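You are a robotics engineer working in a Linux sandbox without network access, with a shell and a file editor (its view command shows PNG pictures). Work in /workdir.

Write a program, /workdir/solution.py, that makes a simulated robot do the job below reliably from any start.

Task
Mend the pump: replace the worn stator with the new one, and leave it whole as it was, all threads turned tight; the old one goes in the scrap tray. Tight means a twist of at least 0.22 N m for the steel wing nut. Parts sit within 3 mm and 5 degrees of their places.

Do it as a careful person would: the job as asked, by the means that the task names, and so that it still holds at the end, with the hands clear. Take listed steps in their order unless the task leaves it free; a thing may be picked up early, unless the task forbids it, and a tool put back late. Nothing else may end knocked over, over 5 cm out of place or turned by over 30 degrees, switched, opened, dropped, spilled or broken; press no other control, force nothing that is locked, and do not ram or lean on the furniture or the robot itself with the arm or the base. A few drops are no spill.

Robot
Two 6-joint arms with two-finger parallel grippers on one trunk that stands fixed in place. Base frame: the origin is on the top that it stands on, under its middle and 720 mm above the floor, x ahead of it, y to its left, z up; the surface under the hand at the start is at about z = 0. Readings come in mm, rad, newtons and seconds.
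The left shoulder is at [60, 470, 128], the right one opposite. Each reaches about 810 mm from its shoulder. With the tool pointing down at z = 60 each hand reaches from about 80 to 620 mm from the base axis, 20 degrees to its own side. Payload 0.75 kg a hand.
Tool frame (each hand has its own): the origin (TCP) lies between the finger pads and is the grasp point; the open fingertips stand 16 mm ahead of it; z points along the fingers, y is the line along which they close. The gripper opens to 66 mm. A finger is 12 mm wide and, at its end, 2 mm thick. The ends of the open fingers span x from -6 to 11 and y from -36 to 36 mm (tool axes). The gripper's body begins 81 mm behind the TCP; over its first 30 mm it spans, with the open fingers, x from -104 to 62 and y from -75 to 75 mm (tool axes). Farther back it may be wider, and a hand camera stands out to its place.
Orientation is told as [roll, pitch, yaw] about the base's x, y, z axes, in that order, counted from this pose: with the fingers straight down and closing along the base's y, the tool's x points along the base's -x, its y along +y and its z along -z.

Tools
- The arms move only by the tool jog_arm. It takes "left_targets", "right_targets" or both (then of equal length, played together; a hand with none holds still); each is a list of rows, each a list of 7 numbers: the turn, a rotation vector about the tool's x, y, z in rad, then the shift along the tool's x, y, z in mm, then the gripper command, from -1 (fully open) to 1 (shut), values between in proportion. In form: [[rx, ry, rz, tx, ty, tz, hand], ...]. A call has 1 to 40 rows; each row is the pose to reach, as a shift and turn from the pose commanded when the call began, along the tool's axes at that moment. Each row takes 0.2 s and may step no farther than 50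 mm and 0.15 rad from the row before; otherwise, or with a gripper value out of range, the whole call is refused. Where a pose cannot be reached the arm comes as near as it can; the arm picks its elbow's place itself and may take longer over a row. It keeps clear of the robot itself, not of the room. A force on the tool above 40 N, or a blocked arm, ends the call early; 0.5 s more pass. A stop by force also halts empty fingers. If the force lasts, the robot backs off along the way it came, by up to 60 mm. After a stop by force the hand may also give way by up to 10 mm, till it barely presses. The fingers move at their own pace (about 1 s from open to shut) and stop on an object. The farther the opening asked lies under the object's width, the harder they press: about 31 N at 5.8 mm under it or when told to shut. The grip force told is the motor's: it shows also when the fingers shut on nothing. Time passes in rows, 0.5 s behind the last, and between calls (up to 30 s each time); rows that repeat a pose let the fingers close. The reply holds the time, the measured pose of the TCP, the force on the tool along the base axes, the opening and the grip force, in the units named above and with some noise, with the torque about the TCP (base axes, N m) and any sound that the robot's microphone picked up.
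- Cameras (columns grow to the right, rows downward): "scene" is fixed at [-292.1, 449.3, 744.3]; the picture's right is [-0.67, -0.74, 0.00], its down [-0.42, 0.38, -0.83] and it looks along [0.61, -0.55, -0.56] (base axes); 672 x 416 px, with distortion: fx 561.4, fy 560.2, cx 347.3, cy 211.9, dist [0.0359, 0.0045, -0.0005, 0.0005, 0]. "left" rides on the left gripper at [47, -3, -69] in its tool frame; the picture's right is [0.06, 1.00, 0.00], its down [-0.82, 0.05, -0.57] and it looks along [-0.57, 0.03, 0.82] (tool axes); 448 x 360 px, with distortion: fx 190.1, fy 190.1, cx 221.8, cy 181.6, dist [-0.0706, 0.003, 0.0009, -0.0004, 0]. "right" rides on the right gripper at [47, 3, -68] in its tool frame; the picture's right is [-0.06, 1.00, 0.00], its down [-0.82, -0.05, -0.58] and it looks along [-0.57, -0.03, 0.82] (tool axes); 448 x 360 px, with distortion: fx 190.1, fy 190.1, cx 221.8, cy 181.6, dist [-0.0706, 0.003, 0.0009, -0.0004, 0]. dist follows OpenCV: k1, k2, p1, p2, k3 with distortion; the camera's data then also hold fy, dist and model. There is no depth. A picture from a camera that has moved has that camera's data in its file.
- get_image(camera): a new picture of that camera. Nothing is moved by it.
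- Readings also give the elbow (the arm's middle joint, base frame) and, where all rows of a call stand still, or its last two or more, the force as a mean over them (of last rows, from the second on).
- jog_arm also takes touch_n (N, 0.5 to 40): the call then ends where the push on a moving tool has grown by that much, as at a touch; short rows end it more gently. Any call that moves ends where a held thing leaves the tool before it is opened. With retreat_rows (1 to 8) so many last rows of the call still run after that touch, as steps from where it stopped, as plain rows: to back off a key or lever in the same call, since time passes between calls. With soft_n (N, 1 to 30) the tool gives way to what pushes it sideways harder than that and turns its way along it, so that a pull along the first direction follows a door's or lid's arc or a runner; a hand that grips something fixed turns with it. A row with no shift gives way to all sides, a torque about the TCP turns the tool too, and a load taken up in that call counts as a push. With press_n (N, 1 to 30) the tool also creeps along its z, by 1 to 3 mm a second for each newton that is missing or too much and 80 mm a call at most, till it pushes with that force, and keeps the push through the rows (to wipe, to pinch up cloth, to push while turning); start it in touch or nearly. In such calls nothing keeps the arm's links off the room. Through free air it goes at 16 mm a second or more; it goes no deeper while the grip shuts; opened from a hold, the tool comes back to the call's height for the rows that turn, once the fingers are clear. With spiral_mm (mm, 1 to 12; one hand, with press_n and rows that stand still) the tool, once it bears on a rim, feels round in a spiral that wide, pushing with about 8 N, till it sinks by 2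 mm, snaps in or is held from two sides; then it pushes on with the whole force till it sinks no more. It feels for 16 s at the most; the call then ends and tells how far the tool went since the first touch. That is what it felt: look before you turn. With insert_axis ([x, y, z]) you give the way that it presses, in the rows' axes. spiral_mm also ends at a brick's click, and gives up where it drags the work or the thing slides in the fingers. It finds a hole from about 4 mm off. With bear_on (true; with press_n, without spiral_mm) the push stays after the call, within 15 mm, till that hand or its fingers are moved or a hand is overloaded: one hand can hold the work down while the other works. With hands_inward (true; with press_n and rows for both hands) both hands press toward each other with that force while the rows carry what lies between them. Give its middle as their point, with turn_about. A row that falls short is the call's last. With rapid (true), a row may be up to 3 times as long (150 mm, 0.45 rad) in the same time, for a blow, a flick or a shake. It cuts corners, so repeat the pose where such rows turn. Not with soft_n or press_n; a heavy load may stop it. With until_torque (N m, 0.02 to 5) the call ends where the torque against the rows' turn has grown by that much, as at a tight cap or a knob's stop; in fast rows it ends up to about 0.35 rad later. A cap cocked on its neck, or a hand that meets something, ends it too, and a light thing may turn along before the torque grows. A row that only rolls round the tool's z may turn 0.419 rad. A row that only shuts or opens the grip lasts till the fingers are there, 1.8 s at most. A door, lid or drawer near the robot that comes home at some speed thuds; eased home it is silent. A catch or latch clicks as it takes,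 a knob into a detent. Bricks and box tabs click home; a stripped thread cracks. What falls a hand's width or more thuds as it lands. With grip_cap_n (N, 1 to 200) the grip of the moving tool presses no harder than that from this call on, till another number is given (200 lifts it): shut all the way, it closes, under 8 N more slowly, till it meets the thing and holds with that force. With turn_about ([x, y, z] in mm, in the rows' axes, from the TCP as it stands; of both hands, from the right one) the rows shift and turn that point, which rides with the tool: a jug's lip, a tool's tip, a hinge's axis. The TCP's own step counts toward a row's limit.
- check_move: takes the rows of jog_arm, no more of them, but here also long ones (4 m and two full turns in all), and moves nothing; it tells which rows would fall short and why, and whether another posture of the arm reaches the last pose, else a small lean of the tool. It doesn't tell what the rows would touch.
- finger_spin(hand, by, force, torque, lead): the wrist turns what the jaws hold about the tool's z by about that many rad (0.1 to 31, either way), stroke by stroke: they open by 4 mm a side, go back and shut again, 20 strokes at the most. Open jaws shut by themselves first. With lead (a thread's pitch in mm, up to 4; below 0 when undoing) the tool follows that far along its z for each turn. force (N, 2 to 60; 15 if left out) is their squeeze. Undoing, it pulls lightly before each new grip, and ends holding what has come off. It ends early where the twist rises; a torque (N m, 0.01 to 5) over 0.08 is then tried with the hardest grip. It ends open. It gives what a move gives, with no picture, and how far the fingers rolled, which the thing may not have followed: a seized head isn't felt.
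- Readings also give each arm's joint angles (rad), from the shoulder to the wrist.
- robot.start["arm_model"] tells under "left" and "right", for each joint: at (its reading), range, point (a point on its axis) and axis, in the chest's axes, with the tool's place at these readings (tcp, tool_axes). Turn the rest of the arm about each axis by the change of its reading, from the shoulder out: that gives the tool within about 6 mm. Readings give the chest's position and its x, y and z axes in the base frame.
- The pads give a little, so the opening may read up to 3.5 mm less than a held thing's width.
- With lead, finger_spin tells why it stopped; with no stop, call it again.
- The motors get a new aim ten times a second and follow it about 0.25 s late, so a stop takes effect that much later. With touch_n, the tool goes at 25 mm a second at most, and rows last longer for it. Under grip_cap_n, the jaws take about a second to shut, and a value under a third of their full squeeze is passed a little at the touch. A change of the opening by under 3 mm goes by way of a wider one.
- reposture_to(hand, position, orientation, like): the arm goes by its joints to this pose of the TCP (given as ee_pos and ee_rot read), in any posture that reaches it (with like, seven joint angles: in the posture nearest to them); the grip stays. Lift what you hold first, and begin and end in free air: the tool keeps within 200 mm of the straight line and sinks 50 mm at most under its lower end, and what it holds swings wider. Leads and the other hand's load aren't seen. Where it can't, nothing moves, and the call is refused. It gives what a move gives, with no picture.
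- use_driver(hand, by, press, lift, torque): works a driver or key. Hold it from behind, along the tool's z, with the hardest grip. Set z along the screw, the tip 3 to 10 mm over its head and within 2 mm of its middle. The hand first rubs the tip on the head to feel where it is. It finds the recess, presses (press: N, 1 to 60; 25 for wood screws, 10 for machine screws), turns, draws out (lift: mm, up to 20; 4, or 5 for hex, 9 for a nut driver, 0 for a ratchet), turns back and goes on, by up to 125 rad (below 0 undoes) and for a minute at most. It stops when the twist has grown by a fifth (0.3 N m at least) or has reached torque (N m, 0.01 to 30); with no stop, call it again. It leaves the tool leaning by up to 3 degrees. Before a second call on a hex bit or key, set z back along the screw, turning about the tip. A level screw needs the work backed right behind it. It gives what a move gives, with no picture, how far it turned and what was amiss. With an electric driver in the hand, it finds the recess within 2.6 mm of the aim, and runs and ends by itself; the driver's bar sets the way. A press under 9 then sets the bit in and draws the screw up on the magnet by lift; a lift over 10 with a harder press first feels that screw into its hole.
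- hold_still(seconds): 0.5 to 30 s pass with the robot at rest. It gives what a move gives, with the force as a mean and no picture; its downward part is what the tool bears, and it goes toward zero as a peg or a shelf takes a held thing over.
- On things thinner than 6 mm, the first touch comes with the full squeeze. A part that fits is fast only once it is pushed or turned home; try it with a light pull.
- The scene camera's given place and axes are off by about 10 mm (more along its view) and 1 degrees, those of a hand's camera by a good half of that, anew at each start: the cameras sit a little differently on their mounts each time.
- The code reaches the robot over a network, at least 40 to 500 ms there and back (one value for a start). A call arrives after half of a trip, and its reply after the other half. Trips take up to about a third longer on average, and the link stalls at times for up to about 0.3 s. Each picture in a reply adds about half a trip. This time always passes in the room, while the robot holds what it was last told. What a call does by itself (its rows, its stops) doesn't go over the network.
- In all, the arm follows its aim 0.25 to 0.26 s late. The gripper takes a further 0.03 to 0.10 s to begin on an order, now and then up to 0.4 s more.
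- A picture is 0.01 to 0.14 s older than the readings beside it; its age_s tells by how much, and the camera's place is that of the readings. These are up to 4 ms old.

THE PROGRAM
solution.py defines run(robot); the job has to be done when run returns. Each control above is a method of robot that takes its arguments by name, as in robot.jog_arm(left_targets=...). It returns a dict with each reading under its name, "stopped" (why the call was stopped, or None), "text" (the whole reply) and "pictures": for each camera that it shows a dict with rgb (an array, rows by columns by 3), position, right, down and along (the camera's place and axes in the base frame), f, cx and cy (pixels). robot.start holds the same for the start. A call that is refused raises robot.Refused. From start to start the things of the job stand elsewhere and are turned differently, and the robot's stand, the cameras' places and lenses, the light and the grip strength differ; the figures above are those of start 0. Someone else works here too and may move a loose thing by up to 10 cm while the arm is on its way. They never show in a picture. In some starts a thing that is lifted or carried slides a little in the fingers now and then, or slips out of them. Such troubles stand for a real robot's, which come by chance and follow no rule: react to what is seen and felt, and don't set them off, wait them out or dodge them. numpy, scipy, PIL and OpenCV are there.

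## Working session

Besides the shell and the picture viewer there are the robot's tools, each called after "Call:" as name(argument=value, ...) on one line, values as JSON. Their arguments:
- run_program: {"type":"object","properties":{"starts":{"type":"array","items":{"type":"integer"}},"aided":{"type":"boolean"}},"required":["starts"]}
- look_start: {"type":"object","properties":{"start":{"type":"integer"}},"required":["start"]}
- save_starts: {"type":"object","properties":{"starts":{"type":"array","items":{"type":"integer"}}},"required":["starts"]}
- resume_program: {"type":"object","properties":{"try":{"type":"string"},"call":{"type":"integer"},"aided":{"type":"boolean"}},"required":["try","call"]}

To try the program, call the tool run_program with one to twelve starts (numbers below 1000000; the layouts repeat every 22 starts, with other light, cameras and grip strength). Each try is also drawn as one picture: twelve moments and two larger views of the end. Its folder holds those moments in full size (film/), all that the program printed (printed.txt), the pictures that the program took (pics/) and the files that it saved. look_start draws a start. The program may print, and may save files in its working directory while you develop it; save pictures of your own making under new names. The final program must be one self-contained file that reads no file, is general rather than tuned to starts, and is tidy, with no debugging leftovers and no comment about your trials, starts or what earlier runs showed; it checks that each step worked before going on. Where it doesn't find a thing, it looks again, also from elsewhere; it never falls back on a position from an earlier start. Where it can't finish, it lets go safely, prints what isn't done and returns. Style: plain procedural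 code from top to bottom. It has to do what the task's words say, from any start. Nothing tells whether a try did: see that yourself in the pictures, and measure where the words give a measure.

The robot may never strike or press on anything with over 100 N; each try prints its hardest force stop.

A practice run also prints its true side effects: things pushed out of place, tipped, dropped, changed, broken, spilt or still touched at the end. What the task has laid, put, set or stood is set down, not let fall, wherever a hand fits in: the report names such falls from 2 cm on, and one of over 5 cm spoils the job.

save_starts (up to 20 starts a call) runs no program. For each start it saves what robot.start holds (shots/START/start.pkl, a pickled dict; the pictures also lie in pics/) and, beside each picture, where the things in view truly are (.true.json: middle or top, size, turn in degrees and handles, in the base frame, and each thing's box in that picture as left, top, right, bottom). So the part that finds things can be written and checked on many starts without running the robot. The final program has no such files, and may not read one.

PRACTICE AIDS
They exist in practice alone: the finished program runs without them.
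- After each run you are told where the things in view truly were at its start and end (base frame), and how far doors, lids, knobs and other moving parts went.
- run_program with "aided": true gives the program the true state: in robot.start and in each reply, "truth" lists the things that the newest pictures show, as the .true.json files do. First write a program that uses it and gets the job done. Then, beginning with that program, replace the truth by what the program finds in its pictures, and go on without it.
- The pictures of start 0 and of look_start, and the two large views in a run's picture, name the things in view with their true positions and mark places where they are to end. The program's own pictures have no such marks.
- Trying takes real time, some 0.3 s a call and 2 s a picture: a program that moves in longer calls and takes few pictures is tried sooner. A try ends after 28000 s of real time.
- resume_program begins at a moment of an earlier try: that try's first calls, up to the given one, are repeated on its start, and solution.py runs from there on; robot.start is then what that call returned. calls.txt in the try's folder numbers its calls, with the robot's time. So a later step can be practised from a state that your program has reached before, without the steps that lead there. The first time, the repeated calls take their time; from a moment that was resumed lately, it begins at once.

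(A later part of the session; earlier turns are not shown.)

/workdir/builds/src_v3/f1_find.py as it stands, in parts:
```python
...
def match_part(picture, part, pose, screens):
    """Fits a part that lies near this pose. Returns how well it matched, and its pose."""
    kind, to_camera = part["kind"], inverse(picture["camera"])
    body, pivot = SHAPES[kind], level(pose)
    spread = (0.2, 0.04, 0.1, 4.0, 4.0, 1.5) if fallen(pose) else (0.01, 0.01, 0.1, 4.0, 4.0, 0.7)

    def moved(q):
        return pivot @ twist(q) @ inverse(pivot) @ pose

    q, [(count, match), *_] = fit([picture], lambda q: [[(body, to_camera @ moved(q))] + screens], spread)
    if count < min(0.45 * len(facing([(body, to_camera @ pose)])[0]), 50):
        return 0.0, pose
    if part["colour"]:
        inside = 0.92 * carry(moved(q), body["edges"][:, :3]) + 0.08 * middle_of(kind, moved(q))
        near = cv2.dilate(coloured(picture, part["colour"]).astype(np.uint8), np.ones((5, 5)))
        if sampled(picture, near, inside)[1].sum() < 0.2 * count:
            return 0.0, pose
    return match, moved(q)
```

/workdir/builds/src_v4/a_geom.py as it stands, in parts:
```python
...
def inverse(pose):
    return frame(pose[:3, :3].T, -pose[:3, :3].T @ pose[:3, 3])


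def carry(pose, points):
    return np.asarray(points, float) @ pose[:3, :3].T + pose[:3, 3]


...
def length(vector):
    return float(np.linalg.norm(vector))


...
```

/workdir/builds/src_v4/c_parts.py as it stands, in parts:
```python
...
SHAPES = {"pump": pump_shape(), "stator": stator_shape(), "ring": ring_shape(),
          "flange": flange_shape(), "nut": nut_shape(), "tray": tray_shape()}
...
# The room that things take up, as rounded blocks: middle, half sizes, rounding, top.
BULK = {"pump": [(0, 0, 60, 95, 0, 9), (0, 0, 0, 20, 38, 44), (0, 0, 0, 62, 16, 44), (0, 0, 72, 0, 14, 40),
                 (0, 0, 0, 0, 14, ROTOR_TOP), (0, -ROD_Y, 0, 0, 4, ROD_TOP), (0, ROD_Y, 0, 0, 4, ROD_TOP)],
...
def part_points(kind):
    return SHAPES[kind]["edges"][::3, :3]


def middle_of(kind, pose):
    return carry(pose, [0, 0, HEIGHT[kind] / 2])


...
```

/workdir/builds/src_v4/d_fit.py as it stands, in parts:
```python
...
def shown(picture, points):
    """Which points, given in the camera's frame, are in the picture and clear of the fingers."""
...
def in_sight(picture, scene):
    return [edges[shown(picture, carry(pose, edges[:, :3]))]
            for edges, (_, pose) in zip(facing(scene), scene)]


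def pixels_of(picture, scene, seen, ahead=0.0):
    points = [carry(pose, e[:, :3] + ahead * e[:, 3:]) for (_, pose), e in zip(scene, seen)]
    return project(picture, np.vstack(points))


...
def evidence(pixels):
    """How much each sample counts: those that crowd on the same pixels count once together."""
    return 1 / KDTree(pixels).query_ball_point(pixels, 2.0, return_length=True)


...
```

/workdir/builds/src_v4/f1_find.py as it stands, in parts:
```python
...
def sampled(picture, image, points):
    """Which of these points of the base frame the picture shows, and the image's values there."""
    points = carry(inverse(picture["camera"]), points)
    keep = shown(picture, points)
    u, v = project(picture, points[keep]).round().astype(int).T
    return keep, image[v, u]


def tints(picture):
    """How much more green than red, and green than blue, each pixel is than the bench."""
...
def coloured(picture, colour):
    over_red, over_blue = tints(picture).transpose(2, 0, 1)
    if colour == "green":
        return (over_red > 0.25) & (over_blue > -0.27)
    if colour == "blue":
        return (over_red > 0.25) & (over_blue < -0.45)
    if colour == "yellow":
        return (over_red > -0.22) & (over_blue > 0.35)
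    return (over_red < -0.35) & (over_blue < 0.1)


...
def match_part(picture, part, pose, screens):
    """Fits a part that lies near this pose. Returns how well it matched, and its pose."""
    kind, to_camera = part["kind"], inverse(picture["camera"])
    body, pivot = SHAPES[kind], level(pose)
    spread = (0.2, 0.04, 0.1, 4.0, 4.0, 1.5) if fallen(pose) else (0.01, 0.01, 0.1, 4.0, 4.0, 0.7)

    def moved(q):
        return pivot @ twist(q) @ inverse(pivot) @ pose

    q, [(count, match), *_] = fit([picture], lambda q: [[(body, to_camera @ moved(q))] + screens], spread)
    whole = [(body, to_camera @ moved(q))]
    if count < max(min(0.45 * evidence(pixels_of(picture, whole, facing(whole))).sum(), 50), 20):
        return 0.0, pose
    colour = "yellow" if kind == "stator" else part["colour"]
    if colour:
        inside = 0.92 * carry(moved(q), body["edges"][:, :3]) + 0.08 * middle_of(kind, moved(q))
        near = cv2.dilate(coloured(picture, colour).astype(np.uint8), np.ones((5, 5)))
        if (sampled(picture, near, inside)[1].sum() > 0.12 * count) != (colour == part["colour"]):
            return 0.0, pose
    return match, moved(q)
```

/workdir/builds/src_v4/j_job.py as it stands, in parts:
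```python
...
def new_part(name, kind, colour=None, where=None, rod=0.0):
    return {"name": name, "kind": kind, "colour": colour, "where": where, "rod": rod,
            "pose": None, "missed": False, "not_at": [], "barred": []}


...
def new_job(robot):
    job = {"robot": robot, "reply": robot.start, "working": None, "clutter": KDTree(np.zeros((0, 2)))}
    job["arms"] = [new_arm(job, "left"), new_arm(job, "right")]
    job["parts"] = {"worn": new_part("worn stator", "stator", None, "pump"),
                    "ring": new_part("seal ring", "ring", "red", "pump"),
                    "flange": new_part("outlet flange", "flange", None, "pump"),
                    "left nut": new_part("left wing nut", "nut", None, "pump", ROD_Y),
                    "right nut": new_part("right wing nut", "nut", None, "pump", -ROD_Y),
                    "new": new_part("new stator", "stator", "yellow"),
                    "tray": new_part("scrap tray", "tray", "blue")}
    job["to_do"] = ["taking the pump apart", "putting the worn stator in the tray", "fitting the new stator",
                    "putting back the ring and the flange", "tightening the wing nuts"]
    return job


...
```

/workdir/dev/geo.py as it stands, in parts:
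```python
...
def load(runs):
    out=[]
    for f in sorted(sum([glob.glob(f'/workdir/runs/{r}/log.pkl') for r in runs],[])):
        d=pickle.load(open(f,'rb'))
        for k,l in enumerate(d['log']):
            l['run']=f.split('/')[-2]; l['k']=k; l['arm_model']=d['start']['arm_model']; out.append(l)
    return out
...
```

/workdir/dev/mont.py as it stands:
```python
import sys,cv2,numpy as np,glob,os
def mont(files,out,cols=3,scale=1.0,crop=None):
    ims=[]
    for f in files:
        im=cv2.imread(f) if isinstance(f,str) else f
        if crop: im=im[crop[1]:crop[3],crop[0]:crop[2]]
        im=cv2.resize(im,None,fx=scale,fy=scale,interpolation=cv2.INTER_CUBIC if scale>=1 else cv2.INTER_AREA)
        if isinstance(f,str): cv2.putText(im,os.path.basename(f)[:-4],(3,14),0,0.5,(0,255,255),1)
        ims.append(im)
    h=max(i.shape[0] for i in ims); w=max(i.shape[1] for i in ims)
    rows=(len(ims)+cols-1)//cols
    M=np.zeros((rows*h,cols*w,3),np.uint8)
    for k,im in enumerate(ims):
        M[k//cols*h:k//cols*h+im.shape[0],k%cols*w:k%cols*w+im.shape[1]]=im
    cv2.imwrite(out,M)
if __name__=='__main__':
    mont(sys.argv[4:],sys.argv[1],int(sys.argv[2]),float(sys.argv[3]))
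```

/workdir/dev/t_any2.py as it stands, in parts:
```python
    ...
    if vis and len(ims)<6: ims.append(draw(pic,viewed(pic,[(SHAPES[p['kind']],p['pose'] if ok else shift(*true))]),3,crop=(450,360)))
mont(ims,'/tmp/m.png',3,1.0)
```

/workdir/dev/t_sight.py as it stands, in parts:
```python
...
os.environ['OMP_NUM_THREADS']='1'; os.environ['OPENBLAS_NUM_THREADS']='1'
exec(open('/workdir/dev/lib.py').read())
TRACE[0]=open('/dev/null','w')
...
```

```bash
cd /workdir; cat > /tmp/v.py <<'E'
exec(open('/workdir/dev/lib.py').read())
ims=[]
for run,t0,ks in (('029_start126',484.4,(0,1,2,10)),('029_start130',480.7,(7,)),('029_start135',472.5,(10,))):
    PL=pickle.load(open(f'/workdir/runs/{run}/pl.pkl','rb'))
    L=[l for l in PL if l['t']>t0]
    for k in ks:
        l=L[k]; p=l['pic']
        im=cv2.resize(p['rgb'][:,:,::-1].copy(),None,fx=1.5,fy=1.5,interpolation=cv2.INTER_CUBIC)
        cv2.putText(im,f"{run} {k} t={l['t']}",(5,20),0,0.7,(0,255,255),2); ims.append(im)
mont(ims,'/tmp/m.png',2,1.0)
E
python3 /tmp/v.py
```

```text
(no output)
```

View /tmp/m.png

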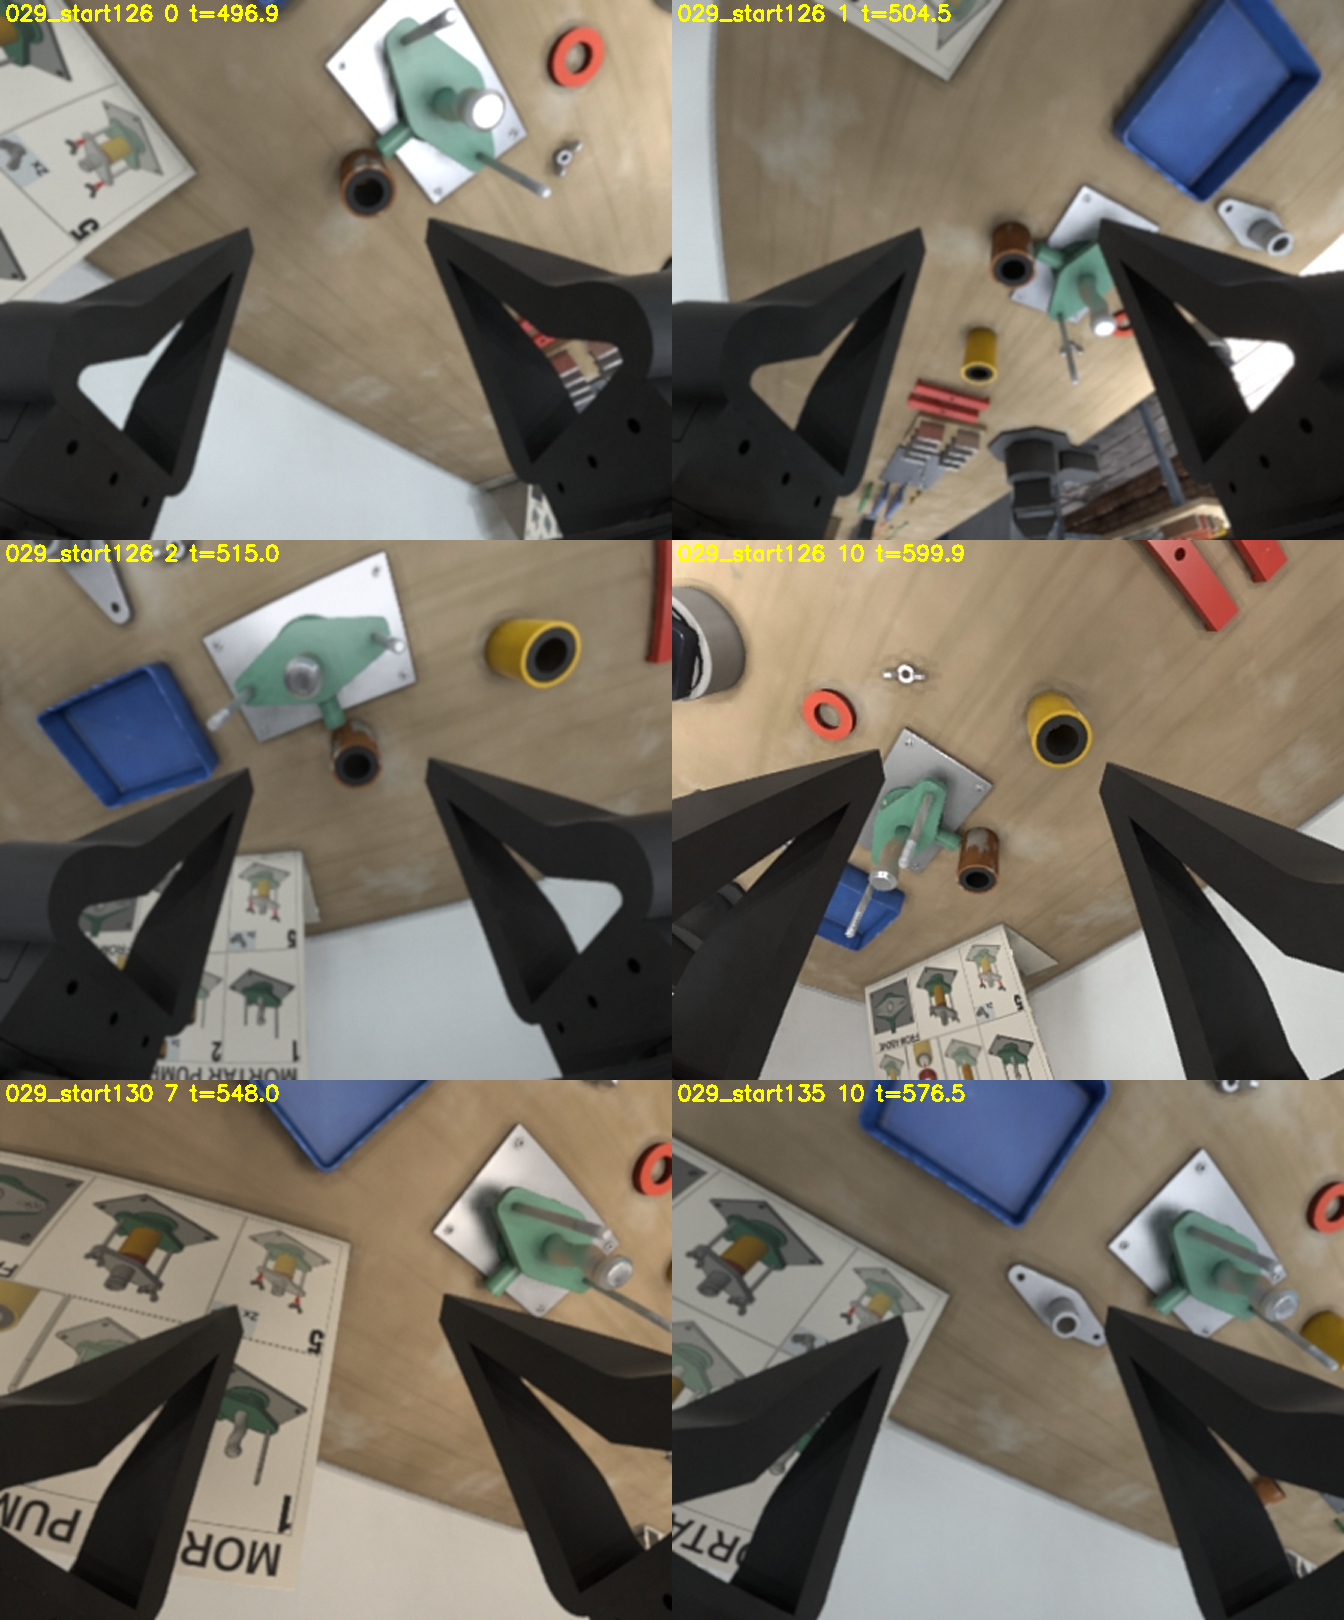

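```bash
cd /workdir; grep -n -B3 -A3 "^!! STOPPED" runs/029_start135/trace.txt | cut -c1-220; grep -c "" runs/029_start135/trace.txt; grep -l "upper arm\|blocked" runs/*/trace.txt
```

```text
349-    look right False 0.87 [-0.3 -0.1 0.0] [-1.2 1.4 1.2]
350-    recognise worn stator 19 0.50 [353.4 -333.6 25.8] [95.2 90.9]
351-    travel right [370.8 -306.9 254.2] [142.5 -314.9 250.0] head 60.76 room 192.95 slack 231.87
352:!! STOPPED stopped in row 11 (right hand): the arm was blocked (upper arm on something outside); the commanded pose is now the measured one
353-      arrived stopped in row 11 (right hand): the arm was blocked (upper arm on something outside); the commanded pose is now the measured one [6.2 -0.2 4.6] aim-read [0.0 0.0 0.0] droop 0.00
354-    travel right [148.7 -315.0 281.5] [142.5 -314.9 250.0] head 60.76 room 202.88 slack 231.87
355-      arrived None [3.3 2.6 7.8] aim-read [-3.2 -2.6 -2.8] droop 0.00
--
594-    travel left [367.9 94.5 252.2] [230.2 300.0 298.0] head -68.75 room 102.85 slack 155.84
595-      arrived None [-0.5 -2.3 3.5] aim-read [0.5 2.4 1.5] droop 0.00
596-    travel right [230.8 -296.6 304.1] [142.5 -315.0 250.0] head 60.88 room 202.50 slack 232.92
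597:!! STOPPED stopped in row 6 (right hand): the arm was blocked (upper arm on something outside); the commanded pose is now the measured one
598-      arrived stopped in row 6 (right hand): the arm was blocked (upper arm on something outside); the commanded pose is now the measured one [4.9 2.1 6.5] aim-read [0.0 0.0 0.0] droop 0.00
599-    travel right [147.5 -312.6 283.8] [142.5 -315.0 250.0] head 60.88 room 202.50 slack 232.92
600:!! STOPPED stopped in row 3 (right hand): the arm was blocked (upper arm on something outside); the commanded pose is now the measured one
601-      arrived stopped in row 3 (right hand): the arm was blocked (upper arm on something outside); the commanded pose is now the measured one [2.2 3.2 5.9] aim-read [0.0 0.0 0.0] droop 0.00
602-    travel right [144.8 -311.8 282.5] [142.5 -315.0 250.0] head 60.88 room 200.71 slack 232.92
603:!! STOPPED stopped in row 3 (right hand): the arm was blocked (upper arm on something outside); the commanded pose is now the measured one
604-      arrived stopped in row 3 (right hand): the arm was blocked (upper arm on something outside); the commanded pose is now the measured one [1.5 2.0 5.1] aim-read [0.0 0.0 0.0] droop 0.00
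605-    travel right [143.4 -313.4 322.3] [229.8 -300.0 298.0] head 68.75 room 200.91 slack 158.01
606-      arrived None [-1.1 -0.9 3.6] aim-read [1.1 0.9 1.4] droop 0.00
606
runs/029_start135/trace.txt
```

```bash
cd /workdir; cat > /tmp/c.py <<'E'
import os
os.environ['OMP_NUM_THREADS']='1'; os.environ['OPENBLAS_NUM_THREADS']='1'
exec(open('/workdir/dev/lib.py').read())
def side_points(pose,eye):
    e=carry(inverse(pose),eye); b=np.arctan2(e[1],e[0])
    return carry(pose,np.array([[25.9*np.cos(b+a),25.9*np.sin(b+a),z] for a in np.linspace(-0.9,0.9,9) for z in np.linspace(8,64,9)]))
for d in sorted(glob.glob('runs/02[6789]*'))[::2]:
    PL=pickle.load(open(d+'/pl.pkl','rb')); V=[];W=[];Y=[]
    for l in PL:
        p=dict(l['pic'])
        for key,out in (('worn',V),('new',Y)):
            w=l['parts'][key]
            if w['where']=='bench' and l['held'] is None or (w['where']=='pump' and l['parts']['flange']['where']=='bench'):
                pts=side_points(w['pose'],p['camera'][:3,3])
                if length(w['pose'][:2,3]-p['camera'][:2,3])>60:
                    k,v=sampled(p,tints(p),pts)
                    if k.all(): out.append(v)
    for n,A in (('worn',V),('new',Y)):
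      if A:
        A=np.vstack(A); print(d[5:],n,len(A)//81,'over_red',np.percentile(A[:,0],[10,25,50,75,90]),'over_blue',np.percentile(A[:,1],[10,25,50,75,90]))
E
timeout 550 python3 /tmp/c.py
```

```text
026_start107 worn 2 over_red [-0.25 -0.23 -0.17 -0.01  0.09] over_blue [-0.34 -0.2  -0.02  0.14  0.18]
026_start107 new 16 over_red [-0.16 -0.15 -0.14 -0.09  0.01] over_blue [0.17 0.43 0.9  1.1  1.21]
026_start109 worn 6 over_red [-0.26 -0.23 -0.05  0.12  0.17] over_blue [-0.42 -0.22 -0.16  0.14  0.18]
026_start109 new 8 over_red [-0.17 -0.16 -0.14 -0.07  0.02] over_blue [0.07 0.36 0.61 0.82 0.93]
026_start111 worn 7 over_red [-0.26 -0.24 -0.21 -0.08  0.09] over_blue [-0.21 -0.1   0.11  0.17  0.21]
026_start111 new 12 over_red [-0.16 -0.15 -0.14 -0.11 -0.01] over_blue [0.31 0.62 0.89 1.05 1.14]
026_start113 worn 6 over_red [-0.24 -0.22 -0.18  0.01  0.11] over_blue [-0.24 -0.14  0.05  0.14  0.18]
026_start113 new 6 over_red [-0.17 -0.16 -0.14 -0.12  0.1 ] over_blue [-0.19  0.61  0.88  1.02  1.12]
027_start103 worn 4 over_red [-0.25 -0.23 -0.13  0.06  0.12] over_blue [-0.27 -0.18 -0.06  0.11  0.17]
027_start103 new 15 over_red [-0.17 -0.16 -0.14 -0.1   0.1 ] over_blue [0.07 0.38 0.67 0.97 1.06]
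027_start115 worn 5 over_red [-0.24 -0.22 -0.21 -0.14 -0.02] over_blue [-0.17 -0.01  0.12  0.16  0.18]
027_start115 new 13 over_red [-0.15 -0.14 -0.12 -0.1   0.06] over_blue [-0.07  0.51  0.94  1.11  1.21]
027_start117 worn 4 over_red [-0.24 -0.23 -0.17 -0.04  0.07] over_blue [-0.3  -0.18  0.    0.1   0.15]
027_start117 new 8 over_red [-0.16 -0.16 -0.15 -0.12 -0.07] over_blue [0.26 0.66 0.99 1.14 1.21]
027_start119 worn 10 over_red [-0.26 -0.23 -0.18 -0.02  0.09] over_blue [-0.26 -0.07  0.05  0.14  0.19]
027_start119 new 7 over_red [-0.16 -0.15 -0.14 -0.12  0.09] over_blue [-0.17  0.54  0.77  0.92  1.1 ]
027_start121 worn 19 over_red [-0.24 -0.19  0.08  0.12  0.14] over_blue [-0.22 -0.21 -0.17  0.09  0.18]
027_start121 new 15 over_red [-0.14 -0.13 -0.1  -0.06  0.11] over_blue [-0.19  0.38  0.78  1.01  1.14]
027_start123 worn 2 over_red [-0.26 -0.24 -0.18 -0.02  0.08] over_blue [-0.27 -0.16  0.02  0.16  0.2 ]
027_start123 new 12 over_red [-0.16 -0.15 -0.13 -0.1   0.01] over_blue [0.14 0.57 0.86 1.03 1.13]
028_start118 worn 5 over_red [-0.29 -0.27 -0.23 -0.08  0.15] over_blue [-0.44 -0.16  0.09  0.18  0.22]
028_start118 new 8 over_red [-0.18 -0.17 -0.1   0.    0.05] over_blue [-0.07  0.1   0.5   0.82  0.99]
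028_start125 worn 6 over_red [-0.25 -0.23 -0.18 -0.06  0.05] over_blue [-0.22 -0.09  0.05  0.12  0.17]
028_start125 new 13 over_red [-0.16 -0.15 -0.04  0.05  0.11] over_blue [-0.2  -0.08  0.14  0.94  1.09]
028_start127 new 4 over_red [-0.15 -0.14 -0.04  0.01  0.1 ] over_blue [-0.19 -0.02  0.3   0.88  1.06]
028_start129 worn 3 over_red [-0.27 -0.26 -0.2  -0.04  0.06] over_blue [-0.22 -0.09  0.09  0.22  0.25]
028_start129 new 18 over_red [-0.16 -0.15 -0.1  -0.01  0.01] over_blue [-0.    0.1   0.64  1.05  1.16]
028_start131 worn 5 over_red [-0.28 -0.25 -0.21 -0.07  0.18] over_blue [-0.45 -0.18  0.08  0.16  0.21]
028_start131 new 6 over_red [-0.18 -0.16 -0.12 -0.02  0.03] over_blue [-0.04  0.2   0.53  0.76  0.91]
028_start133 new 8 over_red [-0.17 -0.12 -0.03  0.01  0.08] over_blue [-0.17 -0.01  0.13  0.55  1.  ]
029_start126 new 16 over_red [-0.16 -0.15 -0.13 -0.1  -0.06] over_blue [0.36 0.67 0.91 1.08 1.18]
029_start133 worn 10 over_red [-0.26 -0.24 -0.21 -0.13  0.07] over_blue [-0.18 -0.06  0.08  0.15  0.19]
029_start133 new 12 over_red [-0.18 -0.17 -0.14 -0.09  0.04] over_blue [0.04 0.47 0.78 1.01 1.1 ]
029_start135 worn 28 over_red [0.02 0.08 0.09 0.09 0.14] over_blue [-0.12 -0.12 -0.11 -0.07  0.01]
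029_start135 new 24 over_red [-0.16 -0.15 -0.14 -0.12 -0.08] over_blue [0.34 0.61 0.88 1.02 1.09]
029_start137 worn 5 over_red [-0.28 -0.21 -0.07  0.06  0.1 ] over_blue [-0.2  -0.17 -0.08  0.11  0.25]
029_start137 new 15 over_red [-0.17 -0.16 -0.15 -0.11  0.11] over_blue [-0.19  0.42  0.91  1.08  1.14]
029_start139 worn 5 over_red [-0.26 -0.24 -0.18 -0.05  0.06] over_blue [-0.23 -0.12  0.03  0.13  0.19]
029_start139 new 9 over_red [-0.17 -0.16 -0.15 -0.12 -0.06] over_blue [0.25 0.64 0.94 1.06 1.11]
029_start141 worn 9 over_red [-0.27 -0.25 -0.19 -0.    0.1 ] over_blue [-0.25 -0.11  0.06  0.16  0.21]
029_start141 new 5 over_red [-0.17 -0.16 -0.13 -0.09  0.11] over_blue [-0.18  0.41  0.74  0.97  1.17]
```

```bash
cd /workdir; ls runs/029_start135 runs/029_start135/film; grep -n "blocked" -B1 runs/029_start135/calls.txt | cut -c1-300 | head
```

```text
runs/029_start135:
calls.txt
film
film.png
lost_472.pkl
pics
pl.pkl
printed.txt
solution.py
state_1.pkl
state_2.pkl
state_3.pkl
state_4.pkl
state_5.pkl
trace.txt

runs/029_start135/film:
00_0s.png
01_36s.png
02_73s.png
03_108s.png
04_172s.png
05_242s.png
06_390s.png
07_546s.png
08_719s.png
09_849s.png
10_1001s.png
11_1141s.png
```

View /workdir/runs/029_start135/film.png

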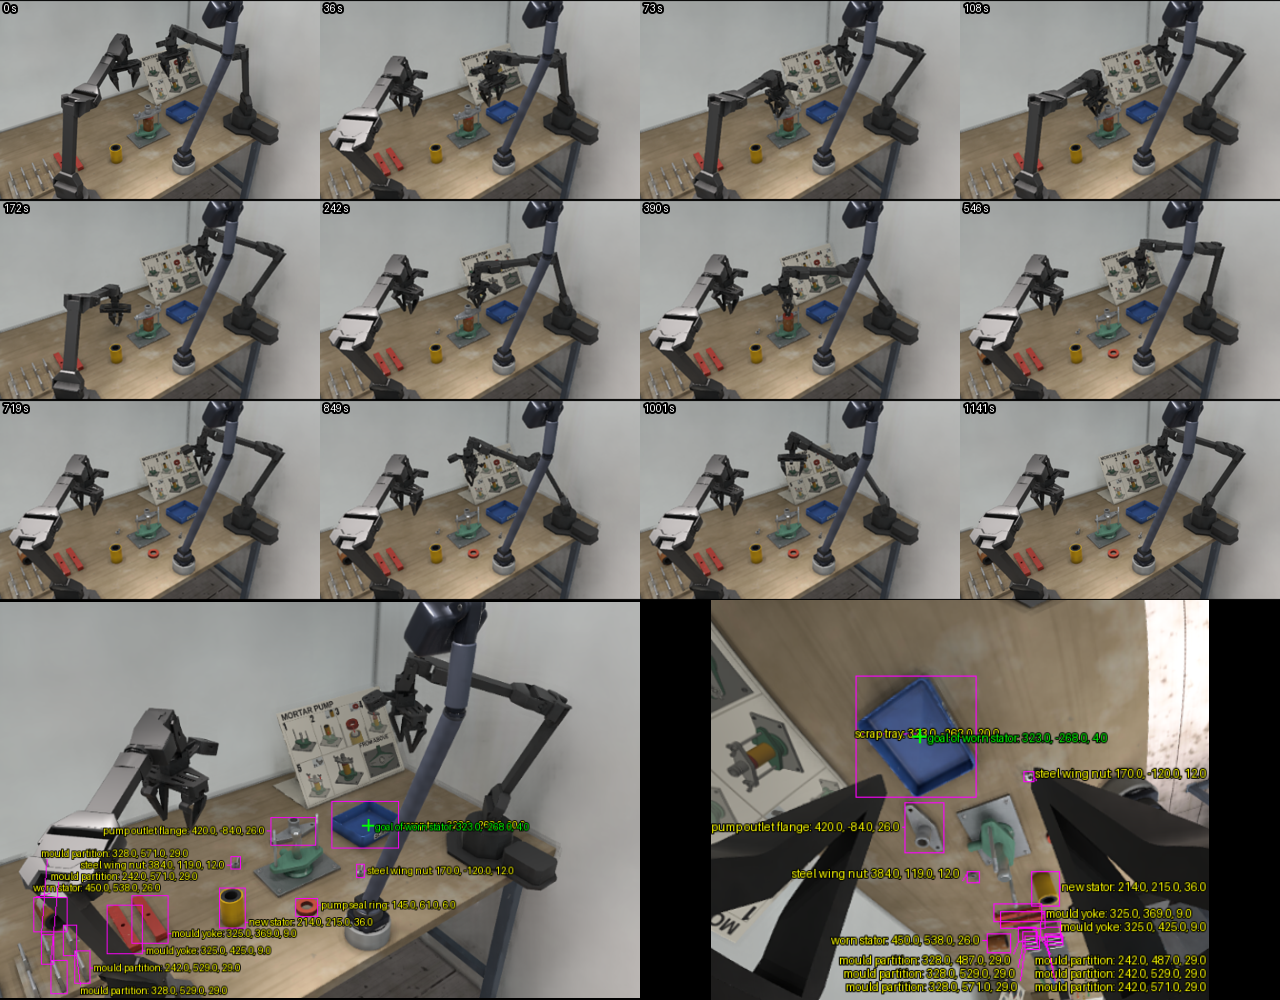

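```bash
cd /workdir; python3 - <<'E'
import re
def sub(f,a,b):
    s=open(f).read(); assert s.count(a)==1,(f,a,s.count(a)); open(f,'w').write(s.replace(a,b))
sub('src/f1_find.py','''    return (over_red < -0.35) & (over_blue < 0.1)
''','''    if colour == "rust":
        return (np.abs(over_red + 0.25) < 0.1) & (np.abs(over_blue - 0.17) < 0.14)
    return (over_red < -0.35) & (over_blue < 0.1)
''')
sub('src/f1_find.py','''    colour = "yellow" if kind == "stator" else part["colour"]
    if colour:
        inside = 0.92 * carry(moved(q), body["edges"][:, :3]) + 0.08 * middle_of(kind, moved(q))
        near = cv2.dilate(coloured(picture, colour).astype(np.uint8), np.ones((5, 5)))
        if (sampled(picture, near, inside)[1].sum() > 0.12 * count) != (colour == part["colour"]):
            return 0.0, pose
''','''    if part["colour"]:
        inside = 0.92 * carry(moved(q), body["edges"][:, :3]) + 0.08 * middle_of(kind, moved(q))
        near = cv2.dilate(coloured(picture, part["colour"]).astype(np.uint8), np.ones((5, 5)))
        if sampled(picture, near, inside)[1].sum() < 0.12 * count:
            return 0.0, pose
''')
sub('src/j_job.py','new_part("worn stator", "stator", None, "pump")','new_part("worn stator", "stator", "rust", "pump")')
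sub('src/c_parts.py','(0, 0, 72, 0, 14, 40)','(0, 0, 63, 0, 12, 40)')
E
cat > /tmp/c2.py <<'E'
import os
os.environ['OMP_NUM_THREADS']='1'; os.environ['OPENBLAS_NUM_THREADS']='1'
exec(open('/workdir/dev/lib.py').read())
def cshare(p,pose,colour):
    body=SHAPES['stator']; whole=[(body,inverse(p['camera'])@pose)]
    cnt=evidence(pixels_of(p,whole,in_sight(p,whole))).sum()
    inside=0.92*carry(pose,body['edges'][:,:3])+0.08*middle_of('stator',pose)
    near=cv2.dilate(coloured(p,colour).astype(np.uint8),np.ones((5,5)))
    return sampled(p,near,inside)[1].sum()/cnt
for d in sorted(glob.glob('runs/02[6789]*')):
    if not os.path.exists(d+'/pl.pkl'): continue
    PL=pickle.load(open(d+'/pl.pkl','rb')); out={'worn':[],'new':[],'y':[]}
    for l in PL:
        p=dict(l['pic'])
        for key in ('worn','new'):
            w=l['parts'][key]
            if l['held'] is None and (w['where']=='bench' or (w['where']=='pump' and l['parts']['ring']['where']=='bench')) and length(w['pose'][:2,3]-p['camera'][:2,3])<160:
                m,pose=match_part(p,dict(w,colour=None),w['pose'],[])
                if m>0.6:
                    out[key].append(cshare(p,pose,'rust'))
                    if key=='worn': out['y'].append(cshare(p,pose,'yellow'))
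    print(d[5:],*[f"{k} n={len(v)} {min(v):.2f}..{max(v):.2f}" for k,v in out.items() if v],sep=' | ',flush=True)
E
timeout 570 python3 /tmp/c2.py
```

```text
026_start107 | worn n=4 0.55..0.65 | new n=6 0.00..0.02 | y n=4 0.00..0.00
026_start108 | worn n=4 0.52..0.73 | new n=3 0.00..0.00 | y n=4 0.00..0.00
026_start109 | worn n=4 0.51..0.65 | new n=3 0.00..0.00 | y n=4 0.00..0.00
026_start110 | worn n=5 0.48..1.04 | new n=4 0.00..0.10 | y n=5 0.00..0.00
026_start111 | worn n=6 0.65..1.34 | new n=5 0.00..0.00 | y n=6 0.00..0.00
026_start112 | worn n=4 0.63..0.68 | new n=4 0.00..0.00 | y n=4 0.00..0.00
026_start113 | worn n=4 0.56..0.65 | new n=6 0.00..0.00 | y n=4 0.00..0.00
026_start114 | worn n=4 0.44..0.57 | new n=6 0.00..0.19 | y n=4 0.00..0.00
027_start103 | worn n=4 0.54..0.66 | new n=6 0.00..0.05 | y n=4 0.00..0.00
027_start110 | worn n=4 0.48..0.63 | new n=4 0.00..0.07 | y n=4 0.00..0.00
027_start115 | worn n=4 0.65..0.72 | new n=8 0.00..0.06 | y n=4 0.00..0.00
027_start116 | worn n=4 0.58..0.67 | new n=10 0.00..0.00 | y n=4 0.00..0.00
027_start117 | worn n=4 0.49..0.65 | new n=6 0.00..0.17 | y n=4 0.00..0.00
027_start118 | worn n=8 0.46..1.28 | new n=6 0.00..0.00 | y n=8 0.00..0.00
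027_start119 | worn n=4 0.49..0.70 | new n=6 0.00..0.07 | y n=4 0.00..0.00
027_start120 | worn n=4 0.41..0.56 | new n=2 0.00..0.00 | y n=4 0.00..0.00
027_start121 | worn n=4 0.59..0.81 | new n=6 0.00..0.05 | y n=4 0.00..0.00
027_start122 | worn n=4 0.47..0.58 | new n=6 0.00..0.00 | y n=4 0.00..0.00
027_start123 | worn n=4 0.45..0.60 | new n=5 0.00..0.02 | y n=4 0.00..0.00
027_start124 | worn n=4 0.50..0.68 | new n=6 0.00..0.00 | y n=4 0.00..0.00
028_start118 | worn n=4 0.55..0.73 | new n=3 0.00..0.00 | y n=4 0.00..0.00
028_start121 | worn n=4 0.61..0.79 | new n=9 0.00..0.00 | y n=4 0.00..0.00
028_start125 | worn n=4 0.47..0.69 | new n=7 0.00..0.00 | y n=4 0.00..0.00
028_start126 | worn n=93 0.00..0.59 | y n=93 0.00..1.03
028_start127
028_start128 | worn n=4 0.57..0.74 | new n=3 0.00..0.00 | y n=4 0.00..0.00
028_start129 | worn n=4 0.60..0.66 | new n=7 0.00..0.00 | y n=4 0.00..0.00
028_start130 | worn n=2 0.63..0.64 | y n=2 0.00..0.00
028_start131 | worn n=4 0.52..0.67 | new n=3 0.00..0.01 | y n=4 0.00..0.00
028_start132 | worn n=3 0.41..0.61 | new n=7 0.00..0.02 | y n=3 0.00..0.00
028_start133
028_start134 | worn n=37 0.00..3.06 | y n=37 0.00..1.05
029_start126 | worn n=2 0.54..0.57 | new n=6 0.00..0.09 | y n=2 0.00..0.00
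029_start130 | worn n=2 0.64..0.66 | new n=5 0.00..0.00 | y n=2 0.00..0.00
029_start133 | worn n=6 0.53..1.29 | new n=4 0.00..0.10 | y n=6 0.00..0.00
029_start134 | worn n=3 0.60..2.06 | new n=4 0.00..0.00 | y n=3 0.00..0.00
029_start135 | worn n=2 0.64..0.64 | new n=7 0.00..0.00 | y n=2 0.00..0.00
029_start136 | worn n=4 0.63..0.68 | new n=14 0.00..0.00 | y n=4 0.00..0.00
029_start137 | worn n=9 0.39..0.67 | new n=6 0.00..0.00 | y n=9 0.00..0.00
029_start138 | worn n=4 0.58..0.66 | new n=10 0.00..0.00 | y n=4 0.00..0.00
029_start139 | worn n=4 0.52..0.58 | new n=11 0.00..0.00 | y n=4 0.00..0.00
029_start140 | worn n=4 0.64..0.69 | new n=4 0.00..0.00 | y n=4 0.00..0.00
029_start141 | worn n=4 0.52..0.71 | new n=5 0.00..0.08 | y n=4 0.00..0.00
029_start142 | worn n=4 0.46..0.63 | new n=5 0.00..0.00 | y n=4 0.00..0.00
```

```bash
cd /workdir; cat > /tmp/c3.py <<'E'
import os
os.environ['OMP_NUM_THREADS']='1'; os.environ['OPENBLAS_NUM_THREADS']='1'
exec(open('/workdir/dev/lib.py').read())
def cshare(p,kind,pose,colour):
    body=SHAPES[kind]; whole=[(body,inverse(p['camera'])@pose)]
    cnt=evidence(pixels_of(p,whole,in_sight(p,whole))).sum()
    inside=0.92*carry(pose,body['edges'][:,:3])+0.08*middle_of(kind,pose)
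    near=cv2.dilate(coloured(p,colour).astype(np.uint8),np.ones((5,5)))
    return sampled(p,near,inside)[1].sum()/cnt
out={'ring':[],'new':[],'tray':[]}
for d in sorted(glob.glob('runs/02[6789]*')):
    if not os.path.exists(d+'/pl.pkl'): continue
    PL=pickle.load(open(d+'/pl.pkl','rb'))
    for l in PL:
        p=dict(l['pic'])
        for key in out:
            w=l['parts'][key]
            if l['held'] is None and (w['where']=='bench' or (w['where']=='pump' and l['parts']['flange']['where']=='bench' and (key=='ring' or l['parts']['ring']['where']=='bench'))) and length(w['pose'][:2,3]-p['camera'][:2,3])<110:
                m,pose=match_part(p,dict(w,colour=None),w['pose'],[])
                if m>0.68: out[key].append((cshare(p,w['kind'],pose,w['colour']),d))
for k,v in out.items(): v.sort(); print(k,len(v),[(round(a,2),b[5:]) for a,b in v[:6]],np.median([a for a,_ in v]))
E
timeout 570 python3 /tmp/c3.py | sed 's/np.float64//g'
```

```text
ring 271 [((0.43), '027_start110'), ((0.54), '026_start114'), ((0.72), '026_start114'), ((0.81), '026_start114'), ((0.85), '026_start114'), ((0.87), '026_start114')] 1.3121924548933843
new 194 [((0.0), '026_start109'), ((0.0), '026_start112'), ((0.0), '027_start118'), ((0.0), '027_start121'), ((0.0), '027_start123'), ((0.0), '029_start126')] 0.9525786388529599
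tray 186 [((0.81), '026_start114'), ((0.81), '028_start121'), ((0.85), '027_start122'), ((0.85), '027_start121'), ((0.87), '026_start111'), ((1.03), '027_start118')] 1.4275210084033614
```

```bash
cd /workdir; cat >> /tmp/c3.py <<'E'
E
sed -i 's/^out={.*/out={"new":[]}; ims=[]/; s/if m>0.68: out\[key\].append((cshare(p,w\[.kind.\],pose,w\[.colour.\]),d))/if m>0.68:\n                    c=cshare(p,w["kind"],pose,w["colour"]); out[key].append((c,d))\n                    if c<0.45: print(d,l["t"],w["where"],round(c,2),round(m,2),pose[:3,3],p["camera"][:3,3]); ims.append(np.hstack([p["rgb"][:,:,::-1],np.dstack([coloured(p,"yellow")*255]*3).astype(np.uint8)]))/' /tmp/c3.py; echo "mont(ims[:8],'/tmp/m.png',2,0.8)" >> /tmp/c3.py; timeout 570 python3 /tmp/c3.py | sed 's/np.float64//g'
```

```text
runs/026_start107 47.6 bench 0.44 0.89 [315.6  181.62  -0.06] [360.19 117.31 339.21]
runs/026_start109 52.0 bench 0.0 0.93 [181.9  158.67  -0.33] [180.72 171.   336.59]
runs/026_start110 48.7 bench 0.23 0.92 [368.28 207.44  -0.03] [360.06 190.97 343.51]
runs/026_start112 42.0 bench 0.0 0.92 [162.94 154.81  -0.31] [182.69 178.55 322.39]
runs/027_start103 51.3 bench 0.41 0.89 [280.76 220.65  -0.18] [358.84 194.19 341.56]
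runs/027_start110 50.7 bench 0.22 0.91 [367.03 206.71  -0.06] [358.65 188.19 344.51]
runs/027_start115 499.8 bench 0.36 0.87 [273.17 170.3   -0.17] [248.23 170.52 178.14]
runs/027_start117 49.8 bench 0.28 0.87 [380.18 199.15  -0.24] [355.15 181.56 332.34]
runs/027_start117 483.9 bench 0.43 0.87 [382.38 200.33   0.79] [363.38 208.31 169.49]
runs/027_start117 510.2 bench 0.33 0.89 [312.28 170.4    0.05] [291.98 178.67 181.74]
runs/027_start118 47.8 bench 0.0 0.92 [174.88 154.05  -0.34] [188.26 171.72 324.68]
runs/027_start119 50.6 bench 0.28 0.94 [209.24 196.42  -0.18] [209.04 145.43 337.32]
runs/027_start121 56.6 bench 0.0 0.71 [320.76 145.36  -0.36] [365.76 142.14 339.43]
runs/027_start123 47.3 bench 0.0 0.97 [366.2  140.73  -0.14] [374.19 124.07 334.53]
runs/029_start126 579.9 bench 0.0 0.94 [336.37 151.04   0.01] [349.02 178.2  311.28]
runs/029_start134 40.4 bench 0.21 0.86 [160.97 154.34  -0.35] [177.42 188.09 334.59]
runs/029_start135 596.3 bench 0.18 0.82 [211.1  216.3   -0.15] [237.34 226.23 310.66]
runs/029_start135 944.0 bench 0.12 0.81 [211.4  216.5   -0.23] [238.24 220.23 306.22]
runs/029_start137 52.8 bench 0.39 0.97 [311.82 222.14  -0.26] [363.4  174.51 332.98]
runs/029_start139 52.8 bench 0.0 0.91 [380.64 198.52  -0.29] [359.46 174.81 336.16]
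runs/029_start140 49.0 bench 0.09 0.91 [176.11 155.74  -0.18] [184.33 169.44 332.51]
runs/029_start141 57.7 bench 0.11 0.89 [213.38 194.71  -0.14] [218.98 139.28 327.51]
runs/029_start142 40.0 bench 0.0 0.85 [197.74 206.82   0.01] [160.65 228.53 341.2 ]
runs/029_start142 51.6 bench 0.3 0.86 [197.21 207.96   0.12] [207.64 146.14 340.89]
new 194 [((0.0), '026_start109'), ((0.0), '026_start112'), ((0.0), '027_start118'), ((0.0), '027_start121'), ((0.0), '027_start123'), ((0.0), '029_start126')] 0.9525786388529599
```

View /tmp/m.png

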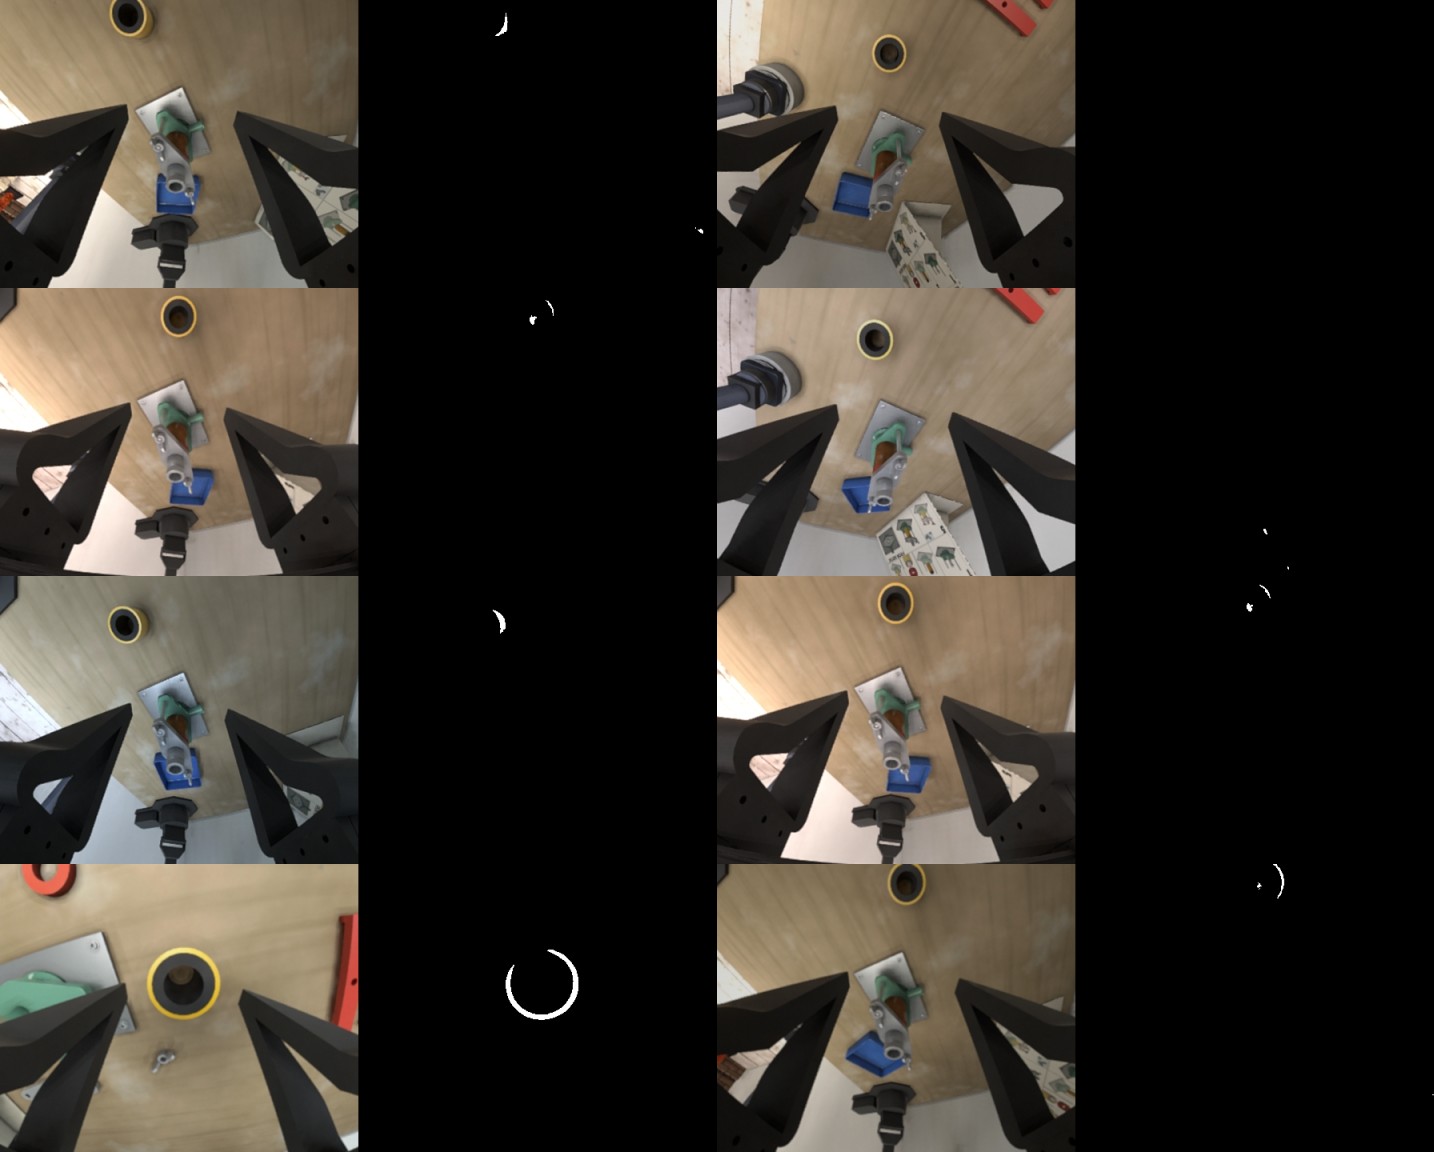

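```bash
cd /workdir; python3 - <<'E'
def sub(f,a,b):
    s=open(f).read(); assert s.count(a)==1,(f,a,s.count(a)); open(f,'w').write(s.replace(a,b))
sub('src/f1_find.py','''    if part["colour"]:
        inside = 0.92 * carry(moved(q), body["edges"][:, :3]) + 0.08 * middle_of(kind, moved(q))
        near = cv2.dilate(coloured(picture, part["colour"]).astype(np.uint8), np.ones((5, 5)))
        if sampled(picture, near, inside)[1].sum() < 0.12 * count:
            return 0.0, pose
    return match, moved(q)
''','''    return match, moved(q)


def colour_share(picture, part, pose):
    """How much of a part at this pose shows the part's colour in the picture."""
    inside = 0.92 * carry(pose, part_points(part["kind"])) + 0.08 * middle_of(part["kind"], pose)
    near = cv2.dilate(coloured(picture, part["colour"]).astype(np.uint8), np.ones((5, 5)))
    return sampled(picture, near, inside)[1].sum() / len(inside)
''')
E
cat > /tmp/c4.py <<'E'
import os
os.environ['OMP_NUM_THREADS']='1'; os.environ['OPENBLAS_NUM_THREADS']='1'
exec(open('/workdir/dev/lib.py').read())
out={'ring':[],'new':[],'tray':[],'worn':[],'new as worn':[],'worn as new':[]}
for d in sorted(glob.glob('runs/02[679]*')):
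    if not os.path.exists(d+'/pl.pkl'): continue
    PL=pickle.load(open(d+'/pl.pkl','rb'))
    for l in PL[::2]:
        p=dict(l['pic'])
        for key in ('ring','new','tray','worn'):
            w=l['parts'][key]
            if l['held'] is None and w['where']=='bench' and length(w['pose'][:2,3]-p['camera'][:2,3])<300 and p['camera'][2,3]>220:
                if shown(p,carry(inverse(p['camera'])@w['pose'],part_points(w['kind']))).mean()<0.8: continue
                m,pose=match_part(p,w,w['pose'],[])
                if m>0.72:
                    out[key].append(colour_share(p,w,pose))
                    if key=='new': out['new as worn'].append(colour_share(p,l['parts']['worn'],pose))
                    if key=='worn': out['worn as new'].append(colour_share(p,l['parts']['new'],pose))
for k,v in out.items(): print(k,len(v),np.percentile(v,[0,2,10,50,90,98,100]))
E
timeout 570 python3 /tmp/c4.py
```

```text
ring 65 [0.65 0.86 0.97 1.   1.   1.   1.  ]
new 102 [0.   0.   0.11 0.75 0.86 0.88 0.89]
tray 46 [0.74 0.74 0.77 0.96 1.   1.   1.  ]
worn 51 [0. 0. 0. 0. 0. 0. 0.]
new as worn 102 [0. 0. 0. 0. 0. 0. 0.]
worn as new 51 [0. 0. 0. 0. 0. 0. 0.]
```

```bash
cd /workdir; sed -i "s/        p=dict(l\['pic'\])/        p=dict(l['pic']); l['parts']['worn']['colour']='rust'/" /tmp/c4.py; timeout 570 python3 /tmp/c4.py; cat dev/t_any3.py
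```

```text
ring 65 [0.65 0.86 0.97 1.   1.   1.   1.  ]
new 102 [0.   0.   0.11 0.75 0.86 0.88 0.89]
tray 46 [0.74 0.74 0.77 0.96 1.   1.   1.  ]
worn 51 [0.22 0.24 0.25 0.54 0.71 0.74 0.74]
new as worn 102 [0.   0.   0.   0.   0.01 0.06 0.11]
worn as new 51 [0. 0. 0. 0. 0. 0. 0.]
# anywhere() on stored looks with truth: t_any3.py
import os; os.environ['OPENBLAS_NUM_THREADS']='1'
exec(open('/workdir/dev/lib.py').read())
import time
from multiprocessing import Pool
LAST=[0]
def trace(*a):
    if 'recognise' in a[0]: LAST[:]=[a[3]]
CASES={'a':('027_start118','new',613,2000,(142,75)),'b':('027_start121','left nut',886,1200,(186,21)),'c':('028_start130','worn',539,660,(385,213)),'d':('028_start133','left nut',178,800,(438,157)),
 'e':('028_start134','worn',434,900,(349,-313)),'f':('028_start130','left nut',539,660,(270,200)),'g':('028_start127','flange',334,420,(115,-328)),'h':('028_start126','worn',400,700,(717,141))}
def work(a):
    c,k=a; run,key,t0,t1,true=CASES[c]; d='/workdir/runs/'+run
    e=PLS[c][k]; job=pickle.load(open(d+'/state_1.pkl','rb')); good=PLS[c][0]
    job['parts']={n:dict(p,not_at=[]) for n,p in e['parts'].items()}
    if key!='new': job['parts']['new'].update(pose=shift(*NEW[c]),where='bench')
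    arm=dict(job['arms'][e['hand']=='right'],job=job,mount=e['mount'],hold=e['hold'],held=None)
    pic=dict(e['pic']); p=job['parts'][key]; p['where']=None; p['pose']=shift(0,0,0)
    vis=shown(pic,carry(inverse(pic['camera']),[[*true,10]]))[0]; dist=length(pic['camera'][:3,3]-[*true,0])
    around=shift(*true)@shift(30,-40) if vis and dist<420 else shift(*on_plane(pic,pic['camera'],[[224,130]],0)[0])
    t=time.time(); ok=anywhere(arm,pic,p,around); m=middle_of(p['kind'],p['pose'])
    return c,k,bool(vis),int(dist),ok,round(LAST[0],2),(int(length(m[:2]-true)),int(np.degrees(np.arccos(min(1,p['pose'][2,2])))),m[:2].astype(int).tolist()) if ok else None,round(time.time()-t,1)
PLS={c:pickle.load(open(f'/workdir/runs/{v[0]}/pl.pkl','rb')) for c,v in CASES.items() if c in sys.argv[1]}
NEW={'b':(277,-50,44),'c':(168,158),'f':(168,158),'d':(244,181),'e':(165,153),'g':(202,159),'h':(337,147)}
if __name__=='__main__':
    jobs=[(c,k) for c in PLS for k,e in enumerate(PLS[c]) if CASES[c][2]<=e['t']<=CASES[c][3]]
    res=Pool(2).map(work,jobs,1)
    for c in PLS:
        r=[x for x in res if x[0]==c]; tp=[x for x in r if x[4] and x[6][0]<25]
        print(c,CASES[c][:2],'n',len(r),'visible',sum(x[2] for x in r),'found',len(tp),[x[5] for x in tp],{x[6][1] for x in tp},'cpu %.1f'%np.mean([x[7] for x in r]),'best miss',sorted([x[5] for x in r if not x[4]])[-4:])
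        for x in r:
            if x[4] and x[6][0]>=25: print('   FALSE',x)
            if not x[4] and x[2] and x[3]<400: print('   missed',x)
```

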